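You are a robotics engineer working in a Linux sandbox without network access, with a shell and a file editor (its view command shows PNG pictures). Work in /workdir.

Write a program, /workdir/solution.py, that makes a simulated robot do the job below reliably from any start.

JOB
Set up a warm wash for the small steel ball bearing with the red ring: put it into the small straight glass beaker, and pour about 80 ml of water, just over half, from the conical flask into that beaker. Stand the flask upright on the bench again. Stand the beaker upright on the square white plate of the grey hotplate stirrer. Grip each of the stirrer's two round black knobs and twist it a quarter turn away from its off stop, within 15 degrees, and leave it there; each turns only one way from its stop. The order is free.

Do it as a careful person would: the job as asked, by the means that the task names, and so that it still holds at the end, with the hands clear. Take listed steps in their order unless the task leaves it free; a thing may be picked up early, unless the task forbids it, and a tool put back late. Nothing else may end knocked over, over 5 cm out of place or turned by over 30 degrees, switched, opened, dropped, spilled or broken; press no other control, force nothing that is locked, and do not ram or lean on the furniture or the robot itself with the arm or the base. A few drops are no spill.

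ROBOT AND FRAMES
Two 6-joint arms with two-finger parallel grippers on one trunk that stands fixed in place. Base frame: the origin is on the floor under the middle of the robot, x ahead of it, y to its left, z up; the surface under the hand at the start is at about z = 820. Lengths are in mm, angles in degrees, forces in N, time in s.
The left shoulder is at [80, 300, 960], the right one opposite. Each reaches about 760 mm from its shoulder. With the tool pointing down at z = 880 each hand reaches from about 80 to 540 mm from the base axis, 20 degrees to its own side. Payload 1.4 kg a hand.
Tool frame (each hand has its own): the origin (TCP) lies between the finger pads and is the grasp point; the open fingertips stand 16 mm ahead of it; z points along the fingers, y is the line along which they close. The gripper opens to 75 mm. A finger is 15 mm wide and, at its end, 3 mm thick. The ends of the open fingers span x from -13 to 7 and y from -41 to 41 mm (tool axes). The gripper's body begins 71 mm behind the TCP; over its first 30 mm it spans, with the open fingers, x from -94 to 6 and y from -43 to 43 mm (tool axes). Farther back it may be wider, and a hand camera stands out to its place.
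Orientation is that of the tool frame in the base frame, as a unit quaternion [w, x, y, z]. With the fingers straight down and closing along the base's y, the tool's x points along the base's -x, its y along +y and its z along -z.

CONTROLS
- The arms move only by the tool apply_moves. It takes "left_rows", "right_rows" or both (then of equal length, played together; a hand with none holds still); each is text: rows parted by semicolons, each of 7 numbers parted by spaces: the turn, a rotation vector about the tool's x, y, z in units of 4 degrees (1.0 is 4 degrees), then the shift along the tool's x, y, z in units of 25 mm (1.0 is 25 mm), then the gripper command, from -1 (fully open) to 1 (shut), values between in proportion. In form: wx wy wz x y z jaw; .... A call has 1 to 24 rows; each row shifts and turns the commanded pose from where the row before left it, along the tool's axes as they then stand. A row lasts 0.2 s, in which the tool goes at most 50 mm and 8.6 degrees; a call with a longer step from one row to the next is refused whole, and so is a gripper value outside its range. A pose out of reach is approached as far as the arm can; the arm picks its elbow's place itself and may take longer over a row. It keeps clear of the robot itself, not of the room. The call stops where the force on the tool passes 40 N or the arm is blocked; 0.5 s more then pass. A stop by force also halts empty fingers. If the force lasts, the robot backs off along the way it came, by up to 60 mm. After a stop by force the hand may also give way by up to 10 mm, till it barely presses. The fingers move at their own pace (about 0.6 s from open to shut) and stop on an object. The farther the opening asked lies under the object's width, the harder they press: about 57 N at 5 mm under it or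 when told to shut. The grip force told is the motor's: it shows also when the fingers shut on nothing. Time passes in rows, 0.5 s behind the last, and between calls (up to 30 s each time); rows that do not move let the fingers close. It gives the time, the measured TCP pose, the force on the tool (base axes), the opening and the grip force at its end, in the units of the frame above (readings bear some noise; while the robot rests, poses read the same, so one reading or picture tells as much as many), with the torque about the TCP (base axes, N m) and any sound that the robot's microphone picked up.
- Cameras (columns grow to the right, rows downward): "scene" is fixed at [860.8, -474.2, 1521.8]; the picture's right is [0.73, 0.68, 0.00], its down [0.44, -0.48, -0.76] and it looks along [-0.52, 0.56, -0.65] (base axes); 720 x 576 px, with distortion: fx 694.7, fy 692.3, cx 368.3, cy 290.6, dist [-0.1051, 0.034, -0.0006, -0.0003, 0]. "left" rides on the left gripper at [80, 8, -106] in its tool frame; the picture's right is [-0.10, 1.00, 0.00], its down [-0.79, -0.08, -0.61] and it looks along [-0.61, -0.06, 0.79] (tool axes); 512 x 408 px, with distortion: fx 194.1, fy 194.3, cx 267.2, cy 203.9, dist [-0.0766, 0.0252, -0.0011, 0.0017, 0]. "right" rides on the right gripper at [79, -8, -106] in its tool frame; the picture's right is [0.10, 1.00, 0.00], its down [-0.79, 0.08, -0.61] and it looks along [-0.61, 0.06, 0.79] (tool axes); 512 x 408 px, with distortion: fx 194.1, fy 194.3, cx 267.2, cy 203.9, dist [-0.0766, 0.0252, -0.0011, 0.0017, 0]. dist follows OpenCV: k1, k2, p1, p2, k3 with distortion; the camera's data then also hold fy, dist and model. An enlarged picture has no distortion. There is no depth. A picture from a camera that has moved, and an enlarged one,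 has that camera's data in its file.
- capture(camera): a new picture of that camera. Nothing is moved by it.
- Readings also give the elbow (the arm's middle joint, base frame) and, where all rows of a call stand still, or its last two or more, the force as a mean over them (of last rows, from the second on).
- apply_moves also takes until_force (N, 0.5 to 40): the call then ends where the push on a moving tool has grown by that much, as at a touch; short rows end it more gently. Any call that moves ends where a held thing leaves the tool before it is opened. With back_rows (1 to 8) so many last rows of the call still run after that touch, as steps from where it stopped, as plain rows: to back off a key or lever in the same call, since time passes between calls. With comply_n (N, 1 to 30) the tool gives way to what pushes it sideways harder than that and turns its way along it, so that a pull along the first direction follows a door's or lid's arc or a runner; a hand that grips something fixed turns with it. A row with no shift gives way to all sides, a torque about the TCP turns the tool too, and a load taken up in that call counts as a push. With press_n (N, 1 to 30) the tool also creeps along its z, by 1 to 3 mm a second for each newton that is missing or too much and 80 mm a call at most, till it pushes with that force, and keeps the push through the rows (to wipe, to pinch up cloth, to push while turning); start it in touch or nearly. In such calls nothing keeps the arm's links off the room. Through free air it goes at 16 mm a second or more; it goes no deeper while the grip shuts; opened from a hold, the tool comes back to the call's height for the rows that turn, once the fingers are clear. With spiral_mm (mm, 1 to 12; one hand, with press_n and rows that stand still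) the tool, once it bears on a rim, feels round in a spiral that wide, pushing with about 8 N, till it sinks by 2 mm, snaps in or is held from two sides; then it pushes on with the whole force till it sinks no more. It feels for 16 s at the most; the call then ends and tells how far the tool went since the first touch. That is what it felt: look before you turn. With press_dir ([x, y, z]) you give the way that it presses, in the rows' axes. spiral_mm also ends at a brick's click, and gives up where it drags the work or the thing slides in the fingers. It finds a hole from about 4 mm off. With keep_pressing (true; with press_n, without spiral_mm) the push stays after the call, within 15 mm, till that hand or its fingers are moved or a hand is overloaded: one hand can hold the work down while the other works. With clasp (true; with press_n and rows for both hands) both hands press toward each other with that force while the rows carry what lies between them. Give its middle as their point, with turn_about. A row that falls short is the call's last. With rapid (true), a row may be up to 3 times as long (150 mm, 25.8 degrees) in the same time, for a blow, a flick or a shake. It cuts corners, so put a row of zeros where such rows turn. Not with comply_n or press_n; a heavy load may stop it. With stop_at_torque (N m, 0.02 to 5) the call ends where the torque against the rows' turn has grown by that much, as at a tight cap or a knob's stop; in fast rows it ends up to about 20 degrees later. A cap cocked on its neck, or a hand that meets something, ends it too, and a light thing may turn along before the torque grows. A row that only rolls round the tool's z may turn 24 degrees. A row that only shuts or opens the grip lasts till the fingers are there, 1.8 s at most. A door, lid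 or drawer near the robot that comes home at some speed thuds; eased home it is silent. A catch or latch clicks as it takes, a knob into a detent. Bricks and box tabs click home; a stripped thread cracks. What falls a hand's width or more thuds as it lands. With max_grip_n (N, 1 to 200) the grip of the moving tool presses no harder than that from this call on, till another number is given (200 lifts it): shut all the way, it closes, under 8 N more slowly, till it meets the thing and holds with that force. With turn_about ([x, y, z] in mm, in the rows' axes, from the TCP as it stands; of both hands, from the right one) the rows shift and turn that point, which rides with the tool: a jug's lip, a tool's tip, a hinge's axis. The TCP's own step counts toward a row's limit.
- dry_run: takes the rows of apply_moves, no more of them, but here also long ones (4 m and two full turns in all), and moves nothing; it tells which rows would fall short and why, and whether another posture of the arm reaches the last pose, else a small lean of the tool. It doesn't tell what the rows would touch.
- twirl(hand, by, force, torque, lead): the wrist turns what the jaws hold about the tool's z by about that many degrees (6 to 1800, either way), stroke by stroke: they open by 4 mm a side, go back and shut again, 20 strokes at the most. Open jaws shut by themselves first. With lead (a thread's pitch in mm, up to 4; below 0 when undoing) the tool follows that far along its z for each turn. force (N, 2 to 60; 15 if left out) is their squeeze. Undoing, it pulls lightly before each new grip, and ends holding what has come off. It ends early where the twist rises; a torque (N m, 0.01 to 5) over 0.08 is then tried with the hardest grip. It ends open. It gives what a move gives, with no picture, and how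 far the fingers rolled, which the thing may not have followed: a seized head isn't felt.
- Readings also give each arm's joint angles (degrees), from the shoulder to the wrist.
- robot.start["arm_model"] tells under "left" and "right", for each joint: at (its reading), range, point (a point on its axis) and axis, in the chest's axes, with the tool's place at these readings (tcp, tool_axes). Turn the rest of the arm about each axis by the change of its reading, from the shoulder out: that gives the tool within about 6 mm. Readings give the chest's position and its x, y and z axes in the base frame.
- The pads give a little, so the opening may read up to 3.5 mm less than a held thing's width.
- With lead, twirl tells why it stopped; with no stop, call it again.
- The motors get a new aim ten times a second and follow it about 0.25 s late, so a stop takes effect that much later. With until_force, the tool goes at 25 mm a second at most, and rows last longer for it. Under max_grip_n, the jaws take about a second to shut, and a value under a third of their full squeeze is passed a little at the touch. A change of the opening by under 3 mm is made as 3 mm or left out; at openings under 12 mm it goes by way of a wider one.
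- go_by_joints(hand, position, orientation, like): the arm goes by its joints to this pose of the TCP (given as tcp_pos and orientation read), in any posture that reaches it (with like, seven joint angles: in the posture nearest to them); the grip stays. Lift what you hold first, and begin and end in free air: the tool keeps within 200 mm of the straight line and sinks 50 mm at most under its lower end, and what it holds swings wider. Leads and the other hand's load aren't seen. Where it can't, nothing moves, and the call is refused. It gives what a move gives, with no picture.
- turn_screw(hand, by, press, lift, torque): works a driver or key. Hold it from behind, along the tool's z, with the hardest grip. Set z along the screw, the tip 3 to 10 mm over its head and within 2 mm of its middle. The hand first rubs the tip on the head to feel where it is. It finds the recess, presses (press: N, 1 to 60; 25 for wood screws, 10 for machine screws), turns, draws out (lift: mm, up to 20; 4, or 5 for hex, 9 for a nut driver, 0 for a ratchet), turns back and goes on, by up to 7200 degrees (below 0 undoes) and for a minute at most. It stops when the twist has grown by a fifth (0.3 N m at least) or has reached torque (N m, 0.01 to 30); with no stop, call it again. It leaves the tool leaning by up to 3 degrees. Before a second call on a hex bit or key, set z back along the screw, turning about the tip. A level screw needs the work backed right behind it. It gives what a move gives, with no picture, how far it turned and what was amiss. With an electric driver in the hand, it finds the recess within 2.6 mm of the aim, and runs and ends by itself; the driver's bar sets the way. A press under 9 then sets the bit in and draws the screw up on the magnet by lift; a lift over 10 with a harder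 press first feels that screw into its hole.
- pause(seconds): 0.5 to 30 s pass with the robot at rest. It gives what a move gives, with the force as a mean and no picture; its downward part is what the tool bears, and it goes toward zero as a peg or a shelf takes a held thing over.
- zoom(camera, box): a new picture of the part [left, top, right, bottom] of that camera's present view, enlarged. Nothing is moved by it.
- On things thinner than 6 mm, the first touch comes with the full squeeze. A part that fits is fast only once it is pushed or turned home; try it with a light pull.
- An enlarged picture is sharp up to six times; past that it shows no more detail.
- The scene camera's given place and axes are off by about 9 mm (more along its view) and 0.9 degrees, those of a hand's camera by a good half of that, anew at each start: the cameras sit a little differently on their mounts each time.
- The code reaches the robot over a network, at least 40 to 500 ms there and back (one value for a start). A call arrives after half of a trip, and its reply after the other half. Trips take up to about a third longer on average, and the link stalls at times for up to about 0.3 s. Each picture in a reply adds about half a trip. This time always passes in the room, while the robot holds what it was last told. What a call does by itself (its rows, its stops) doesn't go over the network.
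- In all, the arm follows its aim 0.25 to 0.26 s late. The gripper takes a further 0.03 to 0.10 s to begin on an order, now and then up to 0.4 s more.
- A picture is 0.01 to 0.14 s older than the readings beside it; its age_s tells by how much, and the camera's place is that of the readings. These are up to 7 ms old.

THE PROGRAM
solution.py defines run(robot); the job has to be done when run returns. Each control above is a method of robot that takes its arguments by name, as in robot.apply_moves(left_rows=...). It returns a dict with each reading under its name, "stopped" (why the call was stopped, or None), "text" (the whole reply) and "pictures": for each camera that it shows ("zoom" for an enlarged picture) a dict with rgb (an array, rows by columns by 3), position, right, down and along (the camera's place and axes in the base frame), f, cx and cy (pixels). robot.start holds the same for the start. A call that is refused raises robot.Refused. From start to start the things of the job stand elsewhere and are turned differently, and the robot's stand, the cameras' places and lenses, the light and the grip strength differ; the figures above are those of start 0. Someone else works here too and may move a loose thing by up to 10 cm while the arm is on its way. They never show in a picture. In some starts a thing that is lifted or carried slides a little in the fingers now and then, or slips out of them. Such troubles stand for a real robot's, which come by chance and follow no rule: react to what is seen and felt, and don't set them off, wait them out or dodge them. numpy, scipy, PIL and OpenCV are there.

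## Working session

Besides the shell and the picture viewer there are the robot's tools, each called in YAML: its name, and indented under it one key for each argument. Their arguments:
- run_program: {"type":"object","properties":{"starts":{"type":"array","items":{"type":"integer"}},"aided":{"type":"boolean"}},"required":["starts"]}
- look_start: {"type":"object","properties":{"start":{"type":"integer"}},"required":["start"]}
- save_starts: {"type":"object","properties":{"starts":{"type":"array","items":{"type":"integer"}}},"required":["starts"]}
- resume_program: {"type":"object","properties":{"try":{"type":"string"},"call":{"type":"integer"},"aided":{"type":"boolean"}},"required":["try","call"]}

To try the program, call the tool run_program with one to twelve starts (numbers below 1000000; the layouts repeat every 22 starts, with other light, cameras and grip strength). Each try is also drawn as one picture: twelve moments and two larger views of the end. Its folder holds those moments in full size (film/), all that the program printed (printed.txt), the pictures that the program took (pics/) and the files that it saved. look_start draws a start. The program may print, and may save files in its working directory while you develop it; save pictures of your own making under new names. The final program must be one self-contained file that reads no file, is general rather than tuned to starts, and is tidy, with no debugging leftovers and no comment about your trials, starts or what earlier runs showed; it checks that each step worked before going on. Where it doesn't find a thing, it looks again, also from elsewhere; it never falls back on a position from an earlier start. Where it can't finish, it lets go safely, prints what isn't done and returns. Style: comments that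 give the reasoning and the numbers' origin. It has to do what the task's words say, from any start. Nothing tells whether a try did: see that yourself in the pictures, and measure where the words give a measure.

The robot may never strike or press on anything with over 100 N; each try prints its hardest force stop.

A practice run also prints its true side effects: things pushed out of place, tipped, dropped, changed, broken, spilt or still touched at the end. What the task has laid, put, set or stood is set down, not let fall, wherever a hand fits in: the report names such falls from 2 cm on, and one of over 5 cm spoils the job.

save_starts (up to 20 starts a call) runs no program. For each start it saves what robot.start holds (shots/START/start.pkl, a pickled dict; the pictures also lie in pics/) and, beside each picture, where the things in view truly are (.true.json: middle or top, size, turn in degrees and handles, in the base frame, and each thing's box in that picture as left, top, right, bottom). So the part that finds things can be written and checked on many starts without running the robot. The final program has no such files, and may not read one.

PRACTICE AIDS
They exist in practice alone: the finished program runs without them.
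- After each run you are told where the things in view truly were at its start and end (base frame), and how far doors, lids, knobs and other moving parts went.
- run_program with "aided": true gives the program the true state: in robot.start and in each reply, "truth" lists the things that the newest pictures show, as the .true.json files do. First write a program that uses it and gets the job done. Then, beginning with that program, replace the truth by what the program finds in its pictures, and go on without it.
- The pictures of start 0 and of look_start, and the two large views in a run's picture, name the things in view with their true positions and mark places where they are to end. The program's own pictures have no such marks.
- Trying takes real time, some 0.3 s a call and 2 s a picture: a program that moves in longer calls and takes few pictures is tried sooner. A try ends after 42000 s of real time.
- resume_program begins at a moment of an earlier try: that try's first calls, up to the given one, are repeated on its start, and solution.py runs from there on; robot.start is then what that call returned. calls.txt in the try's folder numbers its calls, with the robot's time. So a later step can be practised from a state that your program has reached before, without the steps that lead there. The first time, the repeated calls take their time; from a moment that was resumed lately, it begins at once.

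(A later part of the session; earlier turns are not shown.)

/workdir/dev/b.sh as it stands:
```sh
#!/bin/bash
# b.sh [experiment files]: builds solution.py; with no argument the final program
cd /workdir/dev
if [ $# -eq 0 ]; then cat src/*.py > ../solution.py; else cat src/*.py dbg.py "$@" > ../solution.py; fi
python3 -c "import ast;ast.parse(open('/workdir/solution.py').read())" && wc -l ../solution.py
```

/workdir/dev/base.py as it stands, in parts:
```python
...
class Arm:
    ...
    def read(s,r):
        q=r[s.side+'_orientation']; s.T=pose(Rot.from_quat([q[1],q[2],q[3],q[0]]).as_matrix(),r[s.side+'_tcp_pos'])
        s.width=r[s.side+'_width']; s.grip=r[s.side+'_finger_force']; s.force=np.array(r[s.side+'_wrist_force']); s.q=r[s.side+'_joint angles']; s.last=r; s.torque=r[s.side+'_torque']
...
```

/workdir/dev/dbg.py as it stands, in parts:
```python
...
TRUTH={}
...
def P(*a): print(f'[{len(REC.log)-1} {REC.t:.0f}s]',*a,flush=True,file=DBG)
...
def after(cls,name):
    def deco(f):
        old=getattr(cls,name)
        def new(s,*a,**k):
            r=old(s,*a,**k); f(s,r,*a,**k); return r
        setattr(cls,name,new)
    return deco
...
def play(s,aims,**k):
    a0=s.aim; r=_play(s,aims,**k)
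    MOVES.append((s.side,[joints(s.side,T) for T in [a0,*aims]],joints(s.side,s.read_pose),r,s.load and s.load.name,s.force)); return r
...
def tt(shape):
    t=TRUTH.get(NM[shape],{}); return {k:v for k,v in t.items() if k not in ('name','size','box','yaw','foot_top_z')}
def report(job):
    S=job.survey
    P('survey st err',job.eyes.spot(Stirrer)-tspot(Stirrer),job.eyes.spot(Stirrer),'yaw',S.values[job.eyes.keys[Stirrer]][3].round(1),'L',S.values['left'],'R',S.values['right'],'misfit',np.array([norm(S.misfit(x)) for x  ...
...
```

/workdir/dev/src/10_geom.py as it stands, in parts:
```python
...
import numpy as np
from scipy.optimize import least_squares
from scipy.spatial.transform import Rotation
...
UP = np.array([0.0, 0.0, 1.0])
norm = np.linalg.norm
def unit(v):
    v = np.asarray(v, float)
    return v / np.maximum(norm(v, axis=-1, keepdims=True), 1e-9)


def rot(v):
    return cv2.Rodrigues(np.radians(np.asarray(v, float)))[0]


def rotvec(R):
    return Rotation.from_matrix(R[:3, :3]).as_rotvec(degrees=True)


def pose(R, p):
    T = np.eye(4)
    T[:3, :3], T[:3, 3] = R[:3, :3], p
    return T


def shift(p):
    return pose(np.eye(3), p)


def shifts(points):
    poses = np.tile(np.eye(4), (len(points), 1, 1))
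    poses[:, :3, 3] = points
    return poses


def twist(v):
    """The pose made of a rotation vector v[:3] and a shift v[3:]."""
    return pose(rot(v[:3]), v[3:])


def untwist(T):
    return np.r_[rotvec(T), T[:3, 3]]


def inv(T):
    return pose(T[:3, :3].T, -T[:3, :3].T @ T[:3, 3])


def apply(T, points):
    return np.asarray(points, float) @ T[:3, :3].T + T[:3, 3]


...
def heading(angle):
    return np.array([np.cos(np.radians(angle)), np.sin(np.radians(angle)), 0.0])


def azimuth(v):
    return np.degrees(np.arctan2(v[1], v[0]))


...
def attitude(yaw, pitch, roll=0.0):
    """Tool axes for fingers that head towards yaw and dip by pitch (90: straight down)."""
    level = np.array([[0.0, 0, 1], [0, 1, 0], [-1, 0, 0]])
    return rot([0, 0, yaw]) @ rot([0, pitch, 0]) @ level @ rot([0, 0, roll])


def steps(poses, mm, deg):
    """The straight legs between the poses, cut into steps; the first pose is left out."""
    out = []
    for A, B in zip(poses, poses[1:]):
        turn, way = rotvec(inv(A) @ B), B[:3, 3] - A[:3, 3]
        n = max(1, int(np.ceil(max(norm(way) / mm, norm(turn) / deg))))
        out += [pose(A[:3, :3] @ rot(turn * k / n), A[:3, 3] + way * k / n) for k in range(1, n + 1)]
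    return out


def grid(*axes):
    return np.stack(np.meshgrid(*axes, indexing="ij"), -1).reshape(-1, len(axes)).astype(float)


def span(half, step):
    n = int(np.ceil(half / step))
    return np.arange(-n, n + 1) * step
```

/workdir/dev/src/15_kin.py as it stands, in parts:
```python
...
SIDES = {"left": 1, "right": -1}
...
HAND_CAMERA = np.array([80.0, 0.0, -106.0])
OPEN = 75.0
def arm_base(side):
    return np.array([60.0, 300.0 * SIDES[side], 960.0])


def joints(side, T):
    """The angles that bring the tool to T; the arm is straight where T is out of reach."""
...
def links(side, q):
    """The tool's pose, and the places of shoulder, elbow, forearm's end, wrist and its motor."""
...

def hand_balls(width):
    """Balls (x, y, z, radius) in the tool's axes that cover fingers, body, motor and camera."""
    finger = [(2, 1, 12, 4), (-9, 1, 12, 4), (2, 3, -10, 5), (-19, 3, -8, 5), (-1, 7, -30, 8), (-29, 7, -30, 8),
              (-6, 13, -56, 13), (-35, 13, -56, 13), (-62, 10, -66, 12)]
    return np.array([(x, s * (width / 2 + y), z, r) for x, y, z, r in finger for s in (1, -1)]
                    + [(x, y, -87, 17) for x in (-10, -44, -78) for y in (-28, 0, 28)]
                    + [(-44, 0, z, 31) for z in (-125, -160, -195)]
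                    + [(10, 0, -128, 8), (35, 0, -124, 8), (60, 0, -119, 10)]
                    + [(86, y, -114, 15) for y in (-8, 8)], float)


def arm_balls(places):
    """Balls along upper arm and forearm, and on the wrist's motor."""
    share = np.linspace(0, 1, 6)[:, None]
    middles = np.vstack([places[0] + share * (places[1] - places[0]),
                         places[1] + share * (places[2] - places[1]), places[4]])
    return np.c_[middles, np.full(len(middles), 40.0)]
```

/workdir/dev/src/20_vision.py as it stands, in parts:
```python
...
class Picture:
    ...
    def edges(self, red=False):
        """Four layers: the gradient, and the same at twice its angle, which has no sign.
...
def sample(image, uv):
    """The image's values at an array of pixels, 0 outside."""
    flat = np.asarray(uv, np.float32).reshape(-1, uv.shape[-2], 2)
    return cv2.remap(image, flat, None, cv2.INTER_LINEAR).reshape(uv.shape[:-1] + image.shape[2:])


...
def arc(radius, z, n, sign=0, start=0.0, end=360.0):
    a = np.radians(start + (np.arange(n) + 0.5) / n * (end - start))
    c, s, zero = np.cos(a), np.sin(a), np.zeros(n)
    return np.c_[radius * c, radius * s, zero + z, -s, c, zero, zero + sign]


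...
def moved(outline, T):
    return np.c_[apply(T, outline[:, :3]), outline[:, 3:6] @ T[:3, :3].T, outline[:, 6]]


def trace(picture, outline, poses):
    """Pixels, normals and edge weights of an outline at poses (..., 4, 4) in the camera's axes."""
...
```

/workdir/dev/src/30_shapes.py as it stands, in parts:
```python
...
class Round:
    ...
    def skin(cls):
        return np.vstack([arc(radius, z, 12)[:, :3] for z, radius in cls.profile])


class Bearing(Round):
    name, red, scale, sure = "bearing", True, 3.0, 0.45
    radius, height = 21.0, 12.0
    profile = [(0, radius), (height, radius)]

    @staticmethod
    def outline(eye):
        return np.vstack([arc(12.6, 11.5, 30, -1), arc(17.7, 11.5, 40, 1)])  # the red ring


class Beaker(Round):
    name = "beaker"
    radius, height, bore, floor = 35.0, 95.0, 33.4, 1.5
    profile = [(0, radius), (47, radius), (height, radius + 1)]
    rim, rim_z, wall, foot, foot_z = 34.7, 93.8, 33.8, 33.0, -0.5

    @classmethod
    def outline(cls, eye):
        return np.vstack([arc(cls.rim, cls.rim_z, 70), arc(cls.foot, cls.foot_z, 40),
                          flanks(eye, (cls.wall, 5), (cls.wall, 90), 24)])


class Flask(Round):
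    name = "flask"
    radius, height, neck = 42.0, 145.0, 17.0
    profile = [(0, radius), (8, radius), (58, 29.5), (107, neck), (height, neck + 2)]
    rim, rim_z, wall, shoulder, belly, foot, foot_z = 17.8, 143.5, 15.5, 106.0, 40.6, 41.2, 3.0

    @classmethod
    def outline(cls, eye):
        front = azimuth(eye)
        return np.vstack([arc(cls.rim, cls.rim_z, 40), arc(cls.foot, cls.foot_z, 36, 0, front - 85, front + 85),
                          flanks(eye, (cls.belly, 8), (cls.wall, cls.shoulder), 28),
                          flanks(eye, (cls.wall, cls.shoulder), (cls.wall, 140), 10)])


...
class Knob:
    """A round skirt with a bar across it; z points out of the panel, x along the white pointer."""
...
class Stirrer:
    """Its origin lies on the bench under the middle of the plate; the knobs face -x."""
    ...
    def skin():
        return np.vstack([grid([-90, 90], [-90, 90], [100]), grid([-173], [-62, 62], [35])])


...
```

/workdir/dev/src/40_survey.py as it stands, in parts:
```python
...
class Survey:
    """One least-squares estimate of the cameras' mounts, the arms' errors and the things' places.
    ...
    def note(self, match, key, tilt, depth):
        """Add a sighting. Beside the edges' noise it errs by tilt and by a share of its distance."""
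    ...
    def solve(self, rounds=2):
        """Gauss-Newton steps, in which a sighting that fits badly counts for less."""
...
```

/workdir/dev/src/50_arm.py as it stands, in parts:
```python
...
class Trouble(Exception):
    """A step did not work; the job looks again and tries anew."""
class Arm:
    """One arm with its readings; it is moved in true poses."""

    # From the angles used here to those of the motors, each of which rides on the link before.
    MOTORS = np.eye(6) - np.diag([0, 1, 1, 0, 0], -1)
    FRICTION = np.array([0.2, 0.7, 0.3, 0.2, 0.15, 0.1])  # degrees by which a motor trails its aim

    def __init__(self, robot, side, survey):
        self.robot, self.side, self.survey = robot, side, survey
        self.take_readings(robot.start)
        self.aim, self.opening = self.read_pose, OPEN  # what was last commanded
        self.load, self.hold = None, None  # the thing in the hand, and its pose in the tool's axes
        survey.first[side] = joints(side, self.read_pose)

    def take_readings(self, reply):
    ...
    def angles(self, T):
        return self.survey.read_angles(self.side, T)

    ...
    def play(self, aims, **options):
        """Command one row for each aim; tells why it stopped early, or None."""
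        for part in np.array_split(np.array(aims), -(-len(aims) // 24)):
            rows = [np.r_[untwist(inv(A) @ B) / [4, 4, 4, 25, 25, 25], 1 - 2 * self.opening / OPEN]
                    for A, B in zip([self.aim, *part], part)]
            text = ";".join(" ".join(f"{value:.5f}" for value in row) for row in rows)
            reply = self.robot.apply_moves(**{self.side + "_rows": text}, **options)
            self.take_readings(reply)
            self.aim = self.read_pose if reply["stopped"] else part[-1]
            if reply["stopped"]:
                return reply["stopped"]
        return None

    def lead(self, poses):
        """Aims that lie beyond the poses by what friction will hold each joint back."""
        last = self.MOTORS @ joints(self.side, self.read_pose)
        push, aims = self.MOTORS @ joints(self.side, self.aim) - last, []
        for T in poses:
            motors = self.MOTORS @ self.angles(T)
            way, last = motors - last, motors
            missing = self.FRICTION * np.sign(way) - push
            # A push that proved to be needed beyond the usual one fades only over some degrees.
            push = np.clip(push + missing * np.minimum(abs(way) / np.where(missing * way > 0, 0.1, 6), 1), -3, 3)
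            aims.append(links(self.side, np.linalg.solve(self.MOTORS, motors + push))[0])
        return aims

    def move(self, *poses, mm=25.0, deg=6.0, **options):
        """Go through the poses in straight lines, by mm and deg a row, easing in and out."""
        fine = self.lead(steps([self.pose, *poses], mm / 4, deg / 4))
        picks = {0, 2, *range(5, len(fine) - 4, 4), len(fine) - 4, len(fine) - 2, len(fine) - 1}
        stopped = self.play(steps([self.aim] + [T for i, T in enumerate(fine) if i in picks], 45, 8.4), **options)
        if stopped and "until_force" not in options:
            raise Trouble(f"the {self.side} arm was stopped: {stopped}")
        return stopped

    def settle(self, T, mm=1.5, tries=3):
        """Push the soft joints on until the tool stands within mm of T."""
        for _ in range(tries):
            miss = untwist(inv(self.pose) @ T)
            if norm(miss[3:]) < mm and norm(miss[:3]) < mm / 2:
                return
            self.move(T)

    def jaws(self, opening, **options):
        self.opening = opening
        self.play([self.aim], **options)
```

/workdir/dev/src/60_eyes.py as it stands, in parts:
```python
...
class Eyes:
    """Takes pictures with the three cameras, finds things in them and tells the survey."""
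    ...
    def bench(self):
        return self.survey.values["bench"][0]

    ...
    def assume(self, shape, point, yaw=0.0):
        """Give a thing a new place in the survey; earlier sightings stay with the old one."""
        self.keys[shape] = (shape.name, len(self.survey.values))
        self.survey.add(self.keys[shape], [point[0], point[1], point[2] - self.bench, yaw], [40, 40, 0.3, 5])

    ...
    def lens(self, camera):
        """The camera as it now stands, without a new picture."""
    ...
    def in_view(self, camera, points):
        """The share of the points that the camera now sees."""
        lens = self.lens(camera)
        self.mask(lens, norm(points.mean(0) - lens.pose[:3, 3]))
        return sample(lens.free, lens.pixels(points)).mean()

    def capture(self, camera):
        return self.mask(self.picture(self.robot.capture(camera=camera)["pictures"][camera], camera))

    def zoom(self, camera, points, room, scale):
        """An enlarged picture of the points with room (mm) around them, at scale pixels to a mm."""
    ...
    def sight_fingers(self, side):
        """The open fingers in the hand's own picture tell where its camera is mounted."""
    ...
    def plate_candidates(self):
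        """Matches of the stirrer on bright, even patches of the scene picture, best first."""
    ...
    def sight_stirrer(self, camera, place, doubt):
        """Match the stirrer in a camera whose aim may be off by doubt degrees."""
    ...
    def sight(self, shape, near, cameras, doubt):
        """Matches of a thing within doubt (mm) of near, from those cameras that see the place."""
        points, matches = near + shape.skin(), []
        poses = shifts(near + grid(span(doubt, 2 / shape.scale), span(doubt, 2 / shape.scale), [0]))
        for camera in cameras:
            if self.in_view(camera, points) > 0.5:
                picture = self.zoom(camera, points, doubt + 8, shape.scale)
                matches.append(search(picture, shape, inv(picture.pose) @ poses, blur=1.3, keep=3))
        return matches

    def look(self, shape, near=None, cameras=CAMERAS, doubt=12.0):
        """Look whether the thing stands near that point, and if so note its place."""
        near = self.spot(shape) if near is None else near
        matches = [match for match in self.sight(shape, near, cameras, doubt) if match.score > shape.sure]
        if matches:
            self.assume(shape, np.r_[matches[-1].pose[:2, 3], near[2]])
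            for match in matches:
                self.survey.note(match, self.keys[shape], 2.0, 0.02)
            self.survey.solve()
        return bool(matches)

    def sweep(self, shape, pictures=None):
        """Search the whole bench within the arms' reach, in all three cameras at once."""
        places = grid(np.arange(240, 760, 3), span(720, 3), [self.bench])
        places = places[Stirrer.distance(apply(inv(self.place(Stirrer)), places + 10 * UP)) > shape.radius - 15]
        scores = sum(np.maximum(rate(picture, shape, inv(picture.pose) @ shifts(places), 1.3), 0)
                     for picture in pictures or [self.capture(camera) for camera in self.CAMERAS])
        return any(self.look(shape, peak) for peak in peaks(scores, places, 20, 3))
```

View /workdir/dev/out/a.png

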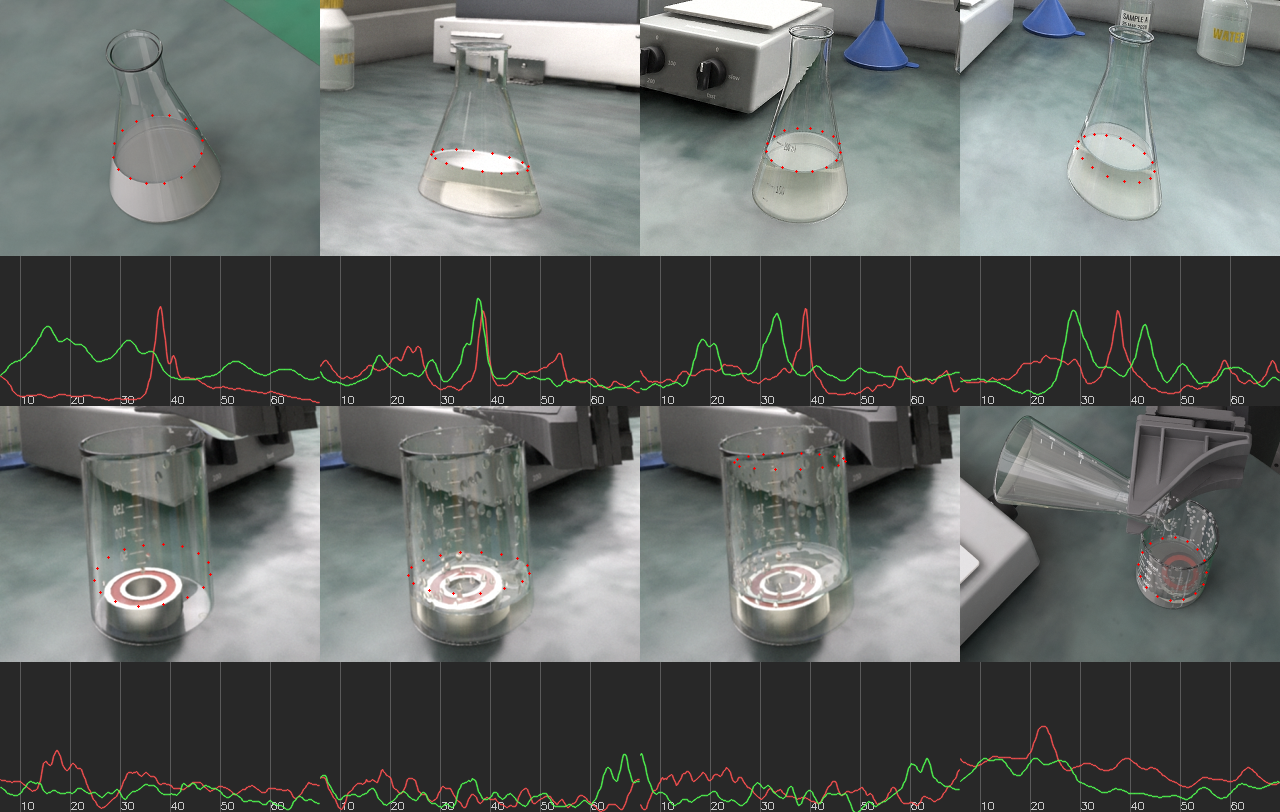

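```bash
cd /workdir/dev && cat > ed.py <<'E'
def sub(f,a,b,n=1):
    p='/workdir/dev/'+f if '/' in f or f[0].isalpha() else __import__('glob').glob(f'/workdir/dev/src/{f}*')[0]
    s=open(p).read(); assert s.count(a)>=1,(f,a[:60]); assert n==0 or s.count(a)==n,(f,a[:60],s.count(a)); open(p,'w').write(s.replace(a,b))
def between(f,a,b,new):
    p='/workdir/dev/'+f if '/' in f or f[0].isalpha() else __import__('glob').glob(f'/workdir/dev/src/{f}*')[0]
    s=open(p).read(); i=s.index(a); j=s.index(b,i+1) if b else len(s); open(p,'w').write(s[:i]+new+s[j:])
E
python3 - <<'E'
from ed import *
between('15','def hand_balls','def arm_balls','''# Balls (x, y, z, radius) in the tool's axes. A finger is a wedge; its y counts from the pad.
FINGER_BALLS = np.array([(3, 1, 12, 4), (-4, 1, 12, 4), (3, 3, 0, 5), (-14, 3, 0, 5), (1, 5, -15, 7), (-22, 5, -15, 7),
                         (-1, 8, -33, 10), (-17, 8, -33, 10), (-33, 8, -33, 10),
                         (-6, 13, -56, 15), (-32, 13, -56, 15), (-56, 13, -58, 14), (-76, 13, -66, 13)], float)
BODY_BALLS = np.array([(x, y, -87, 17) for x in (-10, -44, -78) for y in (-28, 0, 28)]
                      + [(-44, 0, z, 31) for z in (-125, -160, -195)]  # the motors
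                      + [(10, 0, -128, 8), (35, 0, -124, 8), (60, 0, -119, 10)]  # the camera's stalk
                      + [(86, y, -114, 15) for y in (-8, 8)], float)


def hand_balls(width):
    finger = FINGER_BALLS + [0, width / 2, 0, 0]
    return np.vstack([finger, finger * [1, -1, 1, 1], BODY_BALLS])


''')
sub('10','def steps(poses, mm, deg):','''def blend(A, B, share):
    return pose(A[:3, :3] @ rot(share * rotvec(inv(A) @ B)), A[:3, 3] + share * (B - A)[:3, 3])


def steps(poses, mm, deg):''')
sub('10','''        turn, way = rotvec(inv(A) @ B), B[:3, 3] - A[:3, 3]
        n = max(1, int(np.ceil(max(norm(way) / mm, norm(turn) / deg))))
        out += [pose(A[:3, :3] @ rot(turn * k / n), A[:3, 3] + way * k / n) for k in range(1, n + 1)]
''','''        leg = untwist(inv(A) @ B)
        n = max(1, int(np.ceil(max(norm(leg[:3]) / deg, norm(leg[3:]) / mm))))
        out += [blend(A, B, k / n) for k in range(1, n + 1)]
''')
sub('30','''    radius, height = 21.0, 12.0
''','''    radius, height, grip = 21.0, 12.0, 42.0
''')
sub('30','''    radius, height, bore, floor = 35.0, 95.0, 33.4, 1.5
''','''    radius, height, grip = 35.0, 95.0, 70.0
    cavity = [(4.0, 33.4), (height, 33.4)]
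''')
sub('30','''    radius, height, neck = 42.0, 145.0, 17.0
''','''    radius, height, neck, grip = 42.0, 145.0, 17.0, 36.0
    cavity = [(3.0, 41.0), (106.0, 15.3), (height, 15.3)]
''')
sub('30','''        return np.vstack([arc(radius, z, 12)[:, :3] for z, radius in cls.profile])
''','''        return np.vstack([arc(radius, z, 12)[:, :3] for z, radius in cls.profile])


class Vessel(Round):
    """Glassware; cavity lists (z, radius) of its inside."""

    @classmethod
    def bore(cls, z):
        return np.interp(z, *np.transpose(cls.cavity))

    @classmethod
    def volume(cls, level, tilt=0.0):
        """The ml that it holds at this tilt when the water reaches up to level on its low side."""
        z, slice_height = np.linspace(cls.cavity[0][0], level, 200, endpoint=False, retstep=True)
        z += slice_height / 2
        radius = cls.bore(z)
        chord = np.clip((cls.bore(level) - (level - z) / np.tan(np.radians(tilt) + 1e-9)) / radius, -1, 1)
        return slice_height * (radius ** 2 * (np.arccos(chord) - chord * np.sqrt(1 - chord ** 2))).sum() / 1000
''')
sub('30','class Beaker(Round)','class Beaker(Vessel)'); sub('30','class Flask(Round)','class Flask(Vessel)')
sub('50','''    FRICTION = np.array([0.2, 0.7, 0.3, 0.2, 0.15, 0.1])  # degrees by which a motor trails its aim
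''','''    FRICTION = np.array([0.15, 0.6, 0.3, 0.2, 0.15, 0.1])  # degrees by which a motor trails its aim
    STIFFNESS = np.array([80.0, 65, 75, 10, 10, 10])  # N m to a radian
''')
sub('50','''        survey.first[side]''','''        self.weight, self.last_sag = 0.0, np.zeros(6)  # the N that it bears
        survey.first[side]''')
between('50','    def lead(self','    def move(','''    def sag(self, q):
        """Degrees by which each motor gives way under the load's weight."""
        if not self.weight:
            return np.zeros(6)
        middle = apply(self.hold, [0, 0, self.load.height / 3])
        heights = np.array([apply(links(self.side, q + np.linalg.solve(self.MOTORS, nudge))[0], middle)[2]
                            for nudge in np.eye(7, 6)])
        return np.degrees(self.weight * (heights[:6] - heights[6]) / np.radians(1) / 1000 / self.STIFFNESS)

    def lead(self, poses):
        """Aims that lie beyond the poses by what friction and load will hold each joint back."""
        last = self.MOTORS @ joints(self.side, self.read_pose)
        push, aims = self.MOTORS @ joints(self.side, self.aim) - last - self.last_sag, []
        for T in poses:
            q = self.angles(T)
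            way, last, self.last_sag = self.MOTORS @ q - last, self.MOTORS @ q, self.sag(q)
            missing = (self.FRICTION + 0.08 * abs(self.last_sag)) * np.sign(way) - push
            # A push that proved to be needed beyond the usual one fades only over some degrees.
            push = np.clip(push + missing * np.minimum(abs(way) / np.where(missing * way > 0, 0.3, 6), 1), -2.5, 2.5)
            aims.append(links(self.side, q + np.linalg.solve(self.MOTORS, push + self.last_sag))[0])
        return aims

''')
sub('50','''        fine = self.lead(steps([self.pose, *poses], mm / 4, deg / 4))
''','''        fine = steps([self.pose, *poses], mm / 4, deg / 4)
''')
sub('50','''        stopped = self.play(steps([self.aim] + [T for i, T in enumerate(fine) if i in picks], 45, 8.4), **options)
''','''        aims = self.lead([T for i, T in enumerate(fine) if i in picks])
        stopped = self.play(steps([self.aim] + aims, 45, 8.4), **options)
''')
sub('50','''            self.aim = self.read_pose if reply["stopped"] else part[-1]
''','''            fell_short = reply["stopped"] or "out of reach" in reply["text"]
            self.aim = self.read_pose if fell_short else part[-1]
''')
sub('50','''        self.play([self.aim], **options)
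''','''        self.play([self.aim], **options)

    def check_grip(self):
        """Shut jaws close further as soon as their load is gone; the pads give by 3.5 mm."""
        if abs(self.width + 1 - self.load.grip) > 5:
            raise Trouble(f"the {self.load.name} is not in the hand")
''')
sub('60','''        return bool(matches)
''','''        return matches
''')
sub('60','''    def sweep(self''','''    def level(self, vessel, matches, low, high):
        """The height of the water line on the near wall, and how clear it is (0 to 0.8)."""
        heights, votes = np.arange(low, high, 0.25), []
        for match in matches:
            front = azimuth(inv(match.T)[:3, 3])
            rings = np.vstack([arc(vessel.bore(z), z, 40, 0, front - 70, front + 70) for z in heights])
            uv, _, weights = trace(match.picture, rings, match.T)
            votes.append(np.minimum((sample(match.picture.edges(), uv) * weights).sum(1), 0.8).reshape(-1, 40).mean(1))
        votes = np.mean(votes, 0)
        return heights[np.argmax(votes)], votes.max()

    def sight_load(self, arm):
        """See from the other cameras how the glass now sits in the hand; tells whether it was seen."""
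        shape, guess = arm.load, arm.pose @ arm.hold
        poses = np.array([arm.pose @ twist([0, swing, 0, x, y, z]) @ arm.hold
                          for swing, x, y, z in grid(span(18, 3), span(14, 2), span(2, 2), span(8, 2))])
        H, g = np.diag(1 / np.square([5, 5, 0.1, 5, 5, 8])), np.zeros(6)
        for camera in self.CAMERAS:
            if camera != arm.side and self.in_view(camera, apply(guess, shape.skin())) > 0.4:
                picture = self.zoom(camera, apply(guess, shape.skin()), 30, shape.scale)
                match = search(picture, shape, inv(picture.pose) @ poses, [3, 3, 0.1, 5, 5, 5], 1.5, 4)
                if match.score > shape.sure:
                    # Beside the edges' noise, a camera's place is known to 0.3 degrees and 2 mm.
                    weight = np.linalg.solve(np.eye(6) + match.weight * np.square([0.3] * 3 + [2] * 3), match.weight)
                    miss = inv(guess) @ match.pose
                    H, g = H + weight, g + weight @ np.r_[np.degrees(np.cross(UP, miss[:3, 2])), miss[:3, 3]]
        arm.hold = arm.hold @ twist(np.linalg.solve(H, g))
        return g.any()

    def pointer(self, knob, cameras):
        """How far a knob's pointer is turned clockwise from upright, or None."""
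        place = self.place(Stirrer) @ knob
        poses = np.concatenate([place @ shifts(grid(span(6, 0.7), span(6, 0.7), [0])) @ twist([0, 0, -angle, 0, 0, 0])
                                for angle in range(-20, 200, 5)])
        points = apply(place, arc(Knob.radius, Knob.height, 12)[:, :3])
        for camera in cameras:
            if unit(apply(inv(place), self.lens(camera).pose[:3, 3]))[2] > 0.45 and self.in_view(camera, points) > 0.9:
                picture = self.zoom(camera, points, 25, Knob.scale)
                match = search(picture, Knob, inv(picture.pose) @ poses, blur=1.2, keep=3)
                if match.score > Knob.sure:
                    return -azimuth((inv(place) @ match.pose)[:3, 0])
        return None

    def sweep(self''')
E
cat > src/65_plan.py <<'E'

# ---------------------------------------------------------------- keeping clear

class Planner:
    """Knows how much room an arm has, and finds it a way."""

    AMPLE = 25.0  # mm of room beyond which nothing is gained

    def __init__(self, arms, eyes):
        self.arms, self.eyes = arms, eyes

    def room(self, arm, poses, ignore=(), width=None, load=None, hold=None):
        """For each pose, the mm between the arm with its load and everything else."""
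        load, hold = (load, hold) if load else (arm.load, arm.hold)
        balls = np.array([arm.balls(T, width) for T in poses])
        # Fingers and load are meant to come near the bench.
        over_bench = (balls[..., 2] - balls[..., 3])[:, 2 * len(FINGER_BALLS):].min(1) - self.eyes.bench
        if load:
            skins = np.array([apply(T @ hold, load.skin()) for T in poses])
            balls = np.concatenate([balls, np.pad(skins, [(0, 0), (0, 0), (0, 1)])], 1)
        points = balls[..., :3].reshape(-1, 3)
        other = next(other for other in self.arms.values() if other is not arm).balls()
        gaps = [(cdist(points, other[:, :3]) - other[:, 3]).min(1)]
        gaps += [shape.distance(apply(inv(self.eyes.place(shape)), points))
                 for shape in self.eyes.keys if shape is not load and shape not in ignore]
        return np.minimum((np.min(gaps, 0).reshape(len(poses), -1) - balls[..., 3]).min(1), over_bench + 10)

    def merit(self, arm, poses, ignore=(), **held):
        """Room and joint margin along the poses as one number; below 0 they are not to be used."""
        margin = arm.margin(*poses)
        if margin < 4:
            return -np.inf
        room = self.room(arm, poses, ignore, **held).min()
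        return min(room, self.AMPLE) + min(margin, 14) / 2 if room > 3 else -np.inf

    @staticmethod
    def raised(arm, T, height):
        """The pose higher up; the wrist can't point as steeply there, so without glass it eases."""
        for ease in [0] if arm.load in (Beaker, Flask) or not height else range(0, 45, 5):
            higher = pose(rot(ease * unit(np.cross(T[:3, 2], UP))) @ T[:3, :3], T[:3, 3] + height * UP)
            if arm.margin(higher) > 6:
                break
        return higher

    def travel(self, arm, goal, ignore=()):
        """Go to the goal by the lowest way that has room, bowing towards the robot if need be."""
        start, ways = arm.pose, []
        ends, least = self.room(arm, [start, goal], ignore), min(3.5, arm.margin(start, goal)) - 0.5
        lifts = (0, 50, 100, 160)
        for rise, fall, bow in sorted(itertools.product(lifts, lifts, (0, 45, 90)), key=lambda way: way @ np.r_[1, 1, 0.5]):
            first, last = self.raised(arm, start, rise), self.raised(arm, goal, fall)
            vias = [first] + [shift([-bow, 0, 0]) @ blend(first, last, share) for share in (0.2, 0.8)] + [last, goal]
            path = np.array(steps([start] + vias, 15, 6))
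            if arm.margin(*path) < least:
                continue
            room = self.room(arm, path, ignore)
            wanted = [end + 0.2 * norm((path - T)[:, :3, 3], axis=1) - 3 for end, T in zip(ends, (start, goal))]
            if room.min() > min(5, ends.min() - 2):
                ways.append(((np.minimum(np.min(wanted, 0), self.AMPLE) - room).max(), vias))
                if ways[-1][0] <= 0:
                    break
        if not ways:
            raise Trouble(f"the {arm.side} arm finds no clear way")
        mm, deg = (16, 4) if arm.load in (Beaker, Flask) else (32, 7.5)
        arm.move(*min(ways, key=lambda way: way[0])[1], mm=mm, deg=deg)

    def home(self, arm):
        """Above the glassware at the bench's front edge, with the camera on the bench."""
        return pose(attitude(-15 * SIDES[arm.side], 45), [300, 300 * SIDES[arm.side], self.eyes.bench + 220])

    def park(self, but=None):
        for arm in self.arms.values():
            if arm is not but and norm(untwist(inv(arm.pose) @ self.home(arm))) > 20:
                self.travel(arm, self.home(arm))

    def viewpoint(self, arm, target, turn, roll):
        """A pose above the glassware from which the hand's camera has the target in its free view."""
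        bearing = azimuth(target - arm_base(arm.side))
        for distance, pitch in grid(np.arange(320, 700, 30), [50, 42, 34]):
            R = attitude(bearing + turn, pitch, roll)
            T = pose(R, target - R @ (HAND_CAMERA + distance * unit([-0.2, 0, 1])))
            balls = arm.balls(T)[:len(hand_balls(OPEN))]
            if arm.margin(T) > 6 and min(balls[:, 2] - balls[:, 3]) > self.eyes.bench + Flask.height + 35:
                return T
        return self.home(arm)


def best(options, trouble):
    """The rest of the option whose first item, its merit, is highest."""
    merit, *rest = max(options, key=lambda option: option[0], default=[-np.inf])
    if merit == -np.inf:
        raise Trouble(trouble)
    return rest

E
sed -i 's/^from scipy.optimize import least_squares/from scipy.spatial.distance import cdist/' src/10_geom.py
cat > src/70_job.py <<'E'

# ---------------------------------------------------------------- the job

class Job:
    WATER = 80.0  # ml, as asked
    QUARTER = 90.0

    def __init__(self, robot):
        self.robot, self.survey = robot, Survey()
        self.arms = {side: Arm(robot, side, self.survey) for side in SIDES}
        self.eyes = Eyes(robot, self.arms, self.survey)
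        self.planner = Planner(self.arms, self.eyes)
        self.grams = {Bearing: 70.0, Beaker: 90.0, Flask: 90.0}
        self.water = {Bearing: 0.0, Beaker: 0.0, Flask: 150.0}

    # ------------------------------------------------------------ getting to know the bench

    def get_ready(self):
        for arm in self.arms.values():
            seen = self.eyes.sight_fingers(arm.side)
            arm.move(pose(attitude(0, 80), arm.pose[:3, 3] + 115 * UP), self.planner.home(arm))
            if not seen:
                self.eyes.sight_fingers(arm.side)

    def find_stirrer(self):
        eyes = self.eyes
        for candidate in eyes.plate_candidates():
            matches = [eyes.sight_stirrer(side, candidate.pose, 10) for side in SIDES]
            matches = [match for match in matches if match.score > Stirrer.sure]
            if matches:
                break
        else:
            raise Trouble("the stirrer is not to be seen")
        matches.append(eyes.sight_stirrer("scene", candidate.pose, 1))
        eyes.assume(Stirrer, np.r_[candidate.pose[:2, 3], eyes.bench], rotvec(candidate.pose)[2])
        for match in matches:
            self.survey.note(match, eyes.keys[Stirrer], 0.4, 0.005)
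        self.survey.solve(4)
        for arm in self.arms.values():
            for turn, roll in ((-15, 55), (15, -55)):
                arm.move(self.planner.viewpoint(arm, apply(eyes.place(Stirrer), [-70, 0, 80]), turn, roll), mm=35, deg=7.5)
                match = eyes.sight_stirrer(arm.side, eyes.place(Stirrer), 8)
                if match.score > Stirrer.sure:
                    self.survey.note(match, eyes.keys[Stirrer], 0.4, 0.005)
                    self.survey.solve()
            arm.move(self.planner.home(arm), mm=35, deg=7.5)

    def find_things(self):
        pictures = [self.eyes.capture(camera) for camera in Eyes.CAMERAS]
        for shape in (Bearing, Flask, Beaker, Jug):
            self.eyes.sweep(shape, pictures)

    def locate(self, shape):
        """Look where the thing was, then all over the bench, then from other places."""
        if shape in self.eyes.keys and self.eyes.look(shape) or self.eyes.sweep(shape):
            return
        for arm, y in itertools.product(self.arms.values(), (0, 350)):
            if not arm.load:
                target = np.array([480, y * SIDES[arm.side], self.eyes.bench])
                self.planner.travel(arm, self.planner.viewpoint(arm, target, 0, 0))
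                found = self.eyes.sweep(shape)
                self.planner.travel(arm, self.planner.home(arm))
                if found:
                    return
        raise Trouble(f"the {shape.name} is not to be seen")

    # ------------------------------------------------------------ taking and setting down

    @staticmethod
    def grasp(shape, yaw, pitch):
        """The tool's pose on a thing that stands at the origin, and the way back from it."""
        R = attitude(yaw, pitch)
        if shape is Bearing:  # the last 10 mm of the pads hold it, their corner 2 mm off the bench
            return pose(R, np.r_[-10 * R[:2, 2], 2 - R[2] @ [7, 0, 16]]), 30 * UP
        if shape is Flask:  # by the neck, under the flare of the lip
            return pose(R, 116 * UP - 2 * heading(yaw)), -50 * heading(yaw)
        # As low as leaves the camera, which hangs under the hand, 10 mm over the bench.
        return pose(R, max(62, 10 - R[2] @ [100, 0, -100]) * UP - 3 * heading(yaw)), -62 * heading(yaw)

    def grasps(self, shape, arm, pitch):
        """Options (merit, arm, yaw, pitch) to take the thing where it stands."""
        spot = self.eyes.spot(shape)
        for turn in span(60, 12):
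            yaw = azimuth(spot - arm_base(arm.side)) + turn
            grasp, back = self.grasp(shape, yaw, pitch)
            poses = [shift(spot + way) @ grasp for way in (0 * UP, back / 2, back, 30 * UP)]
            yield self.planner.merit(arm, poses, [shape], width=OPEN) - abs(turn) / 10, arm, yaw, pitch

    def take(self, shape, options):
        """Grip and lift a thing. It is looked at again on the way, as it may have been moved."""
        eyes, planner = self.eyes, self.planner
        arm, yaw, pitch = best(options, f"no hand gets at the {shape.name}")
        grasp, back = self.grasp(shape, yaw, pitch)
        planner.park(but=arm)
        arm.opening = OPEN
        for way, cameras in ((back + 70 * UP, Eyes.CAMERAS), (back, [arm.side])):
            planner.travel(arm, planner.raised(arm, shift(eyes.spot(shape) + back) @ grasp, (way - back)[2]))
            if not eyes.look(shape, cameras=cameras):
                raise Trouble(f"the {shape.name} has been moved")
        if shape is Beaker:  # 2.5 mm to spare on each side: line up just before the pads pass it
            near = shift(eyes.spot(shape) + 0.55 * back) @ grasp
            arm.move(near, mm=12)
            eyes.look(shape, cameras=[arm.side], doubt=5)
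            arm.settle(shift(eyes.spot(shape) + 0.55 * back) @ grasp, 1.0)
        goal = shift(eyes.spot(shape)) @ grasp
        arm.move(goal, mm=10)
        arm.settle(goal, 2.0, 2)
        arm.jaws(0)
        arm.load, arm.hold, arm.back = shape, inv(arm.pose) @ shift(eyes.spot(shape)), back @ grasp[:3, :3]
        arm.hold[1, 3] = inv(grasp)[1, 3]  # the pads have centred it
        arm.check_grip()
        arm.weight = (self.grams[shape] + self.water[shape]) * 0.0098
        arm.move(shift(25 * UP) @ goal, mm=8)
        arm.check_grip()
        return arm

    @staticmethod
    def upright(hold, spot, yaw):
        """The tool's pose that stands its load on the spot, with the fingers heading towards yaw."""
        tool = inv(hold)
        return pose(rot([0, 0, yaw + 90 - azimuth(tool[:3, 1])]), spot) @ tool

    def set_down(self, arm, spot):
        shape, planner = arm.load, self.planner
        options = []
        for turn in span(60, 12):
            yaw = azimuth(spot - arm_base(arm.side)) + turn
            T = self.upright(arm.hold, spot + 15 * UP, yaw)
            options.append((planner.merit(arm, [T, T @ shift(arm.back)], width=OPEN) - abs(turn) / 10, yaw))
        yaw, = best(options, f"there is no room to set the {shape.name} down")
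        planner.travel(arm, self.upright(arm.hold, spot + 20 * UP, yaw))
        arm.check_grip()
        if shape is not Bearing:
            self.eyes.sight_load(arm)
        goal = self.upright(arm.hold, spot, yaw)
        arm.move(shift(8 * UP) @ goal, mm=6, deg=2)
        arm.settle(shift(8 * UP) @ goal, 3.0, 2)
        arm.move(goal, mm=4)
        arm.weight = 0.0  # the soft arm now sinks until the surface bears the load
        arm.move(shift(-2 * UP) @ goal, mm=4)
        self.eyes.assume(shape, np.r_[(arm.pose @ arm.hold)[:2, 3], spot[2]])
        self.let_go(arm)

    @staticmethod
    def let_go(arm):
        arm.load, arm.weight = None, 0.0
        arm.jaws(OPEN)
        arm.move(arm.pose @ shift(arm.back), mm=10)

    # ------------------------------------------------------------ the water

    def pouring(self, hold, beaker, yaw, sense, height, tilt):
        """The tool's pose with the flask tilted; the lip comes over the beaker before water runs."""
        towards = heading(yaw + 90 * sense)
        lip = (beaker + np.interp(tilt, [0, 60], [Flask.height + 30, Beaker.height + height]) * UP
               - np.interp(tilt, [0, 60], [85, 10]) * towards)
        standing = self.upright(hold, -Flask.height * UP - Flask.neck * towards, yaw)
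        return pose(rot(tilt * np.cross(UP, towards)), lip) @ standing

    def pours(self, arm, hold, beaker):
        """Options (merit, yaw, sense, height) to pour; the lower the lip, the less it splashes."""
        held = dict(width=Flask.grip, load=Flask, hold=hold)
        for turn, sense in itertools.product(span(45, 15), (1, -1)):
            yaw = azimuth(beaker - arm_base(arm.side)) + turn
            for height in range(20, 75, 5):
                poses = [self.pouring(hold, beaker, yaw, sense, height, tilt) for tilt in (0, 20, 40, 60, 76, 92)]
                balls = np.vstack([arm.balls(T, Flask.grip) for T in poses])
                if min(Beaker.distance(balls[:, :3] - beaker) - balls[:, 3]) > 10:
                    yield self.planner.merit(arm, poses, [Beaker], **held) - abs(turn) / 10, yaw, sense, height
                    break

    def gauge(self, vessel):
        matches = self.eyes.look(vessel)
        level, clear = self.eyes.level(vessel, matches, 8, 60)
        return vessel.volume(level)

    def pour(self):
        eyes = self.eyes
        self.water[Flask] = self.gauge(Flask)
        options = []
        for arm, pitch in itertools.product(self.arms.values(), (8, 16, 25, 35)):
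            merit, *grasp = max(self.grasps(Flask, arm, pitch), key=lambda option: option[0])
            if merit > -np.inf:
                pours = self.pours(arm, inv(self.grasp(Flask, 0, pitch)[0]), eyes.spot(Beaker))
                options.append((merit + max(pours)[0] - pitch / 3, *grasp))
        arm = self.take(Flask, options)
        eyes.sight_load(arm)
        plan = best(self.pours(arm, arm.hold, eyes.spot(Beaker)), "the flask can't be brought over the beaker")

        def tilted(tilt):
            return self.pouring(arm.hold, eyes.spot(Beaker), *plan, tilt)
        self.planner.travel(arm, tilted(0))
        arm.move(*map(tilted, range(10, 61, 10)), mm=12, deg=3.4)
        self.dose(arm, tilted)
        arm.move(*map(tilted, range(60, -1, -10)), mm=12, deg=3.4)
        self.set_down(arm, self.flask_spot())

    def flask_spot(self):
        """Where the flask stood, or so far aside that a hand has room to swing round the knobs."""
        stirrer = self.eyes.place(Stirrer)
        x, y, _ = apply(inv(stirrer), self.eyes.spot(Flask))
        return apply(stirrer, [x, np.copysign(max(abs(y), 280), y), 0])

    # ------------------------------------------------------------ the bearing

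    def releases(self, arm, hold):
        """Options (merit, pose) to hold the bearing flat, just inside the beaker's mouth."""
        spot = self.eyes.spot(Beaker)
        for turn in span(60, 15):
            T = self.upright(hold, (Beaker.height - 14) * UP, azimuth(spot - arm_base(arm.side)) + turn)
            poses = [shift(spot + height * UP) @ T for height in (0, 35)]
            yield self.planner.merit(arm, poses, [Beaker], width=Bearing.grip) - abs(turn) / 10, T

    def put_bearing_in(self):
        eyes, options = self.eyes, []
        self.locate(Bearing)
        for arm, pitch in itertools.product(self.arms.values(), (72, 62, 52, 42)):
            release = max(merit for merit, _ in self.releases(arm, inv(self.grasp(Bearing, 0, pitch)[0])))
            options += [(merit + release + pitch / 5, *grasp) for merit, *grasp in self.grasps(Bearing, arm, pitch)]
        arm = self.take(Bearing, options)
        release, = best(self.releases(arm, arm.hold), "the bearing can't be brought over the beaker")
        self.planner.travel(arm, shift(eyes.spot(Beaker) + 35 * UP) @ release)
        if not eyes.look(Beaker, cameras=[arm.side]):
            raise Trouble("the beaker has been moved")
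        goal = shift(eyes.spot(Beaker)) @ release
        arm.move(shift(18 * UP) @ goal, mm=8)
        arm.settle(shift(18 * UP) @ goal)
        arm.check_grip()
        arm.move(goal, mm=6)
        arm.jaws(Bearing.grip + 4)
        arm.load, arm.weight = None, 0.0
        del eyes.keys[Bearing]
        self.grams[Beaker] += self.grams[Bearing]
        arm.move(shift(35 * UP) @ goal, mm=10)

    # ------------------------------------------------------------ the beaker

    def plate_spot(self, arm, hold):
        """The spot nearest to the plate's middle that the arm reaches, and how far off it is."""
        middle = self.eyes.spot(Stirrer) + Stirrer.height * UP
        yaw = azimuth(middle - arm_base(arm.side))
        for short in range(0, 52, 2):
            spot = middle - short * heading(yaw)
            if arm.margin(self.upright(hold, spot + 22 * UP, yaw)) > 8:
                return spot, short
        return middle, np.inf

    def put_beaker_on(self):
        eyes, options = self.eyes, []
        self.locate(Beaker)
        for arm, pitch in itertools.product(self.arms.values(), (13, 17, 21, 25, 35)):
            _, short = self.plate_spot(arm, inv(self.grasp(Beaker, 0, pitch)[0]))
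            options += [(merit - short ** 2 / 60 - abs(pitch - 25) ** 2 / 15, *grasp)
                        for merit, *grasp in self.grasps(Beaker, arm, pitch)]
        arm = self.take(Beaker, options)
        self.set_down(arm, self.plate_spot(arm, arm.hold)[0])

    # ------------------------------------------------------------ the knobs

    def turn_knob(self, knob):
        eyes, planner = self.eyes, self.planner
        place = eyes.place(Stirrer) @ knob

        def gripping(lean, angle, off=0):
            R = rot([0, 180 + lean, 0])
            return place @ twist([0, 0, -angle, 0, 0, off]) @ pose(R, (Knob.skirt + 2.5) * UP - R @ [-6, 0, 16])
        options = []
        for arm, lean in itertools.product(self.arms.values(), (20, 25, 30, 35)):
            poses = [gripping(lean, angle, off) for angle, off in ((0, 45), (0, 0), (30, 0), (60, 0), (95, 0), (95, 45))]
            options.append((planner.merit(arm, poses, [Stirrer], width=50) - lean / 5, arm, lean))
        arm, lean = best(options, "no hand gets at the knob")
        planner.park(but=arm)
        arm.opening = 50
        planner.travel(arm, gripping(lean, 0, 45))
        angle = eyes.pointer(knob, [arm.side, *Eyes.CAMERAS])
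        arm.move(gripping(lean, 0), mm=10)
        arm.settle(gripping(lean, 0), 2.0, 2)
        arm.jaws(0)
        arm.move(*[gripping(lean, angle) for angle in np.linspace(0, self.QUARTER, 16)[1:]], mm=20, deg=6.1)
        arm.jaws(50)
        arm.move(gripping(lean, self.QUARTER, 45), mm=10)
        angle = eyes.pointer(knob, [arm.side, *Eyes.CAMERAS])

E
python3 - <<'E'
from ed import *
sub('dbg.py','def report(job):','''@after(Eyes,'level')
def _(s,r,v,ms,lo,hi): P(' level',v.name,np.round(r,2).tolist(),'ml',round(v.volume(r[0]),1),[(m.picture.camera[0],*np.round(_level(s,v,[m],lo,hi),2).tolist()) for m in ms])
@after(Eyes,'pointer')
def _(s,r,*a): P(' pointer',r,[TRUTH.get(f'stirrer plate {n} dial',{}).get('now') for n in ('heat','stir')])
def tilt_of(T): return round(float(np.degrees(np.arccos(T[2,2]))),1)
_sl=Eyes.sight_load
def sl(s,arm):
    h=arm.hold; SC.clear(); r=_sl(s,arm); T=arm.pose@arm.hold
    P(' load',arm.load.name,r,SC,untwist(arm.hold@inv(h)),'mid',apply(T,[0,0,arm.load.height/2]),tilt_of(T),'(was',tilt_of(arm.pose@h),')',tt(arm.load)); return r
Eyes.sight_load=sl
SC=[]; _search=search
def search(*a,**k):
    m=_search(*a,**k); SC.append((m.picture.camera[0],round(float(m.score),2))); return m
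@after(Arm,'jaws')
def _(s,r,w,**k): P(' jaws',s.side,w,'->',s.width,'tcp',s.pose[:3,3],'yaw/pitch',round(azimuth(s.pose[:3,2])),round(-np.degrees(np.arcsin(s.pose[2,2]))),'F',s.force)
@after(Job,'take')
def _(s,arm,shape,*a): P('took',shape.name,arm.width,apply(arm.pose@arm.hold,[0,0,shape.height/2]),tt(shape),'lag',Arm.MOTORS@(joints(arm.side,arm.aim)-joints(arm.side,arm.read_pose)),'sag',arm.last_sag)
@after(Job,'set_down')
def _(s,r,arm,spot): P('set down',spot,tt(Flask),tt(Beaker))
def report(job):''')
sub('dbg.py',"MISS=[]","MISS=[]; _level=Eyes.level")
E
cat > e8.py <<'E'
def dose(job,arm,tilted):
    E=job.eyes; E.sight_load(arm); V0=job.water[Flask]
    for t in (84,86,88,90):
        arm.move(tilted(68),deg=2); arm.settle(tilted(68),3)
        arm.move(*map(tilted,np.linspace(72,t,5)),deg=1); P('tilt',t,tilt_of(arm.pose@arm.hold),arm.pose[:3,3]-tilted(t)[:3,3]); job.robot.pause(seconds=4); E.sight_load(arm)
        arm.move(*map(tilted,np.linspace(t,60,5)),deg=2); job.robot.pause(seconds=3)
        v=job.gauge(Beaker); P('model',V0-Flask.volume(145,t)); job.water[Beaker]=v; job.water[Flask]=V0-v; arm.weight=(90+V0-v)*.0098
Job.dose=dose
def main(robot):
    job=Job(robot); job.get_ready(); job.find_stirrer(); job.find_things(); report(job)
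    job.pour(); job.planner.park(); job.gauge(Flask); job.gauge(Beaker); job.put_bearing_in(); P(tt(Bearing),tt(Beaker)); job.planner.park(); job.put_beaker_on()
    for k in Stirrer.knobs: job.turn_knob(k)
    job.planner.park(); job.eyes.look(Beaker); job.eyes.look(Bearing,job.eyes.spot(Beaker)+4*UP,doubt=20)
E
./b.sh e8.py
```

```text
1390 ../solution.py
```

run_program:
  starts: [9]
  aided: true

```text
start 9: the program ran to its end; ended at 62 s after 46 calls; force stops 0; side effects: flask is still touched; picture: runs/010_start9/film.png
truly, at the start (base frame, mm): bearing middle [442.0, 85.0, 826.0], turned -41.0 degrees; water beaker middle [482.0, 172.0, 867.0], turned 75.0 degrees; conical flask middle [477.0, -216.0, 892.0], turned -98.0 degrees; plate top [711.0, -15.0, 920.0], turned -90.0 degrees; stirrer plate heat dial middle [554.0, 30.0, 870.0], turned to 270.0 degrees (shut 270.0, open 0.0); stirrer plate stir dial middle [554.0, -60.0, 870.0], turned to 0.0 degrees (shut 0.0, open 180.0); measuring jug middle [535.0, 430.0, 892.0], turned 180.0 degrees; sponge middle [445.0, -650.0, 836.0]; stirring rod middle [415.0, 680.0, 823.0], turned -90.0 degrees; stirrer plate middle [695.0, -15.0, 870.0], turned -90.0 degrees; blue wipe middle [548.0, 698.0, 821.0], its own corners [[646.0, 823.0, 821.0], [430.0, 798.0, 821.0], [454.0, 579.0, 821.0], [670.0, 605.0, 821.0]], 100% lying open; ultrasonic bath middle [827.0, 350.0, 910.0], turned -90.0 degrees; bath lid middle [827.0, 350.0, 1016.0], turned -90.0 degrees
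truly, at the end (base frame, mm): bearing middle [442.0, 85.0, 826.0], turned -41.0 degrees; water beaker middle [482.0, 172.0, 867.0], turned 75.0 degrees; conical flask middle [474.0, -214.0, 916.0], turned -97.0 degrees; plate top [711.0, -15.0, 920.0], turned -90.0 degrees; stirrer plate heat dial middle [554.0, 30.0, 870.0], turned to 270.0 degrees (shut 270.0, open 0.0); stirrer plate stir dial middle [554.0, -60.0, 870.0], turned to 0.0 degrees (shut 0.0, open 180.0); measuring jug middle [535.0, 430.0, 892.0], turned 180.0 degrees; stirrer plate middle [695.0, -15.0, 870.0], turned -90.0 degrees; funnel middle [855.0, -200.0, 882.0], turned -90.0 degrees; cap middle [875.0, -360.0, 949.0], turned -90.0 degrees; lab bottle middle [875.0, -360.0, 888.0], turned -90.0 degrees; stirring rod middle [415.0, 680.0, 823.0], turned -90.0 degrees
truly, parts that move: stirrer plate heat dial turns from 270 (shut) to 0 (open) degrees: 270 at the start, 270 to 270 on the way, 270 at the end; stirrer plate stir dial turns from 0 (shut) to 180 (open) degrees: 0 at the start, 0 to 0 on the way, 0 at the end; ultrasonic bath power button slides from 0 (shut) to 2 (open) mm: -0 at the start, -0 to -0 on the way, -0 at the end; ultrasonic bath timer knob turns from 0 (shut) to 270 (open) degrees: 0 at the start, 0 to 0 on the way, 0 at the end
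Traceback (most recent call last):
  File "solution.py", line 1374, in run
    try: main(REC)
         ~~~~^^^^^
  File "solution.py", line 1388, in main
    job.pour(); job.planner.park(); job.gauge(Flask); job.gauge(Beaker); job.put_bearing_in(); P(tt(Bearing),tt(Beaker)); job.planner.park(); job.put_beaker_on()
    ~~~~~~~~^^
  File "solution.py", line 1190, in pour
    plan = best(self.pours(arm, arm.hold, eyes.spot(Beaker)), "the flask can't be brought over the beaker")
  File "solution.py", line 1000, in best
    raise Trouble(trouble)
<run_path>.Trouble: the flask can't be brought over the beaker
```

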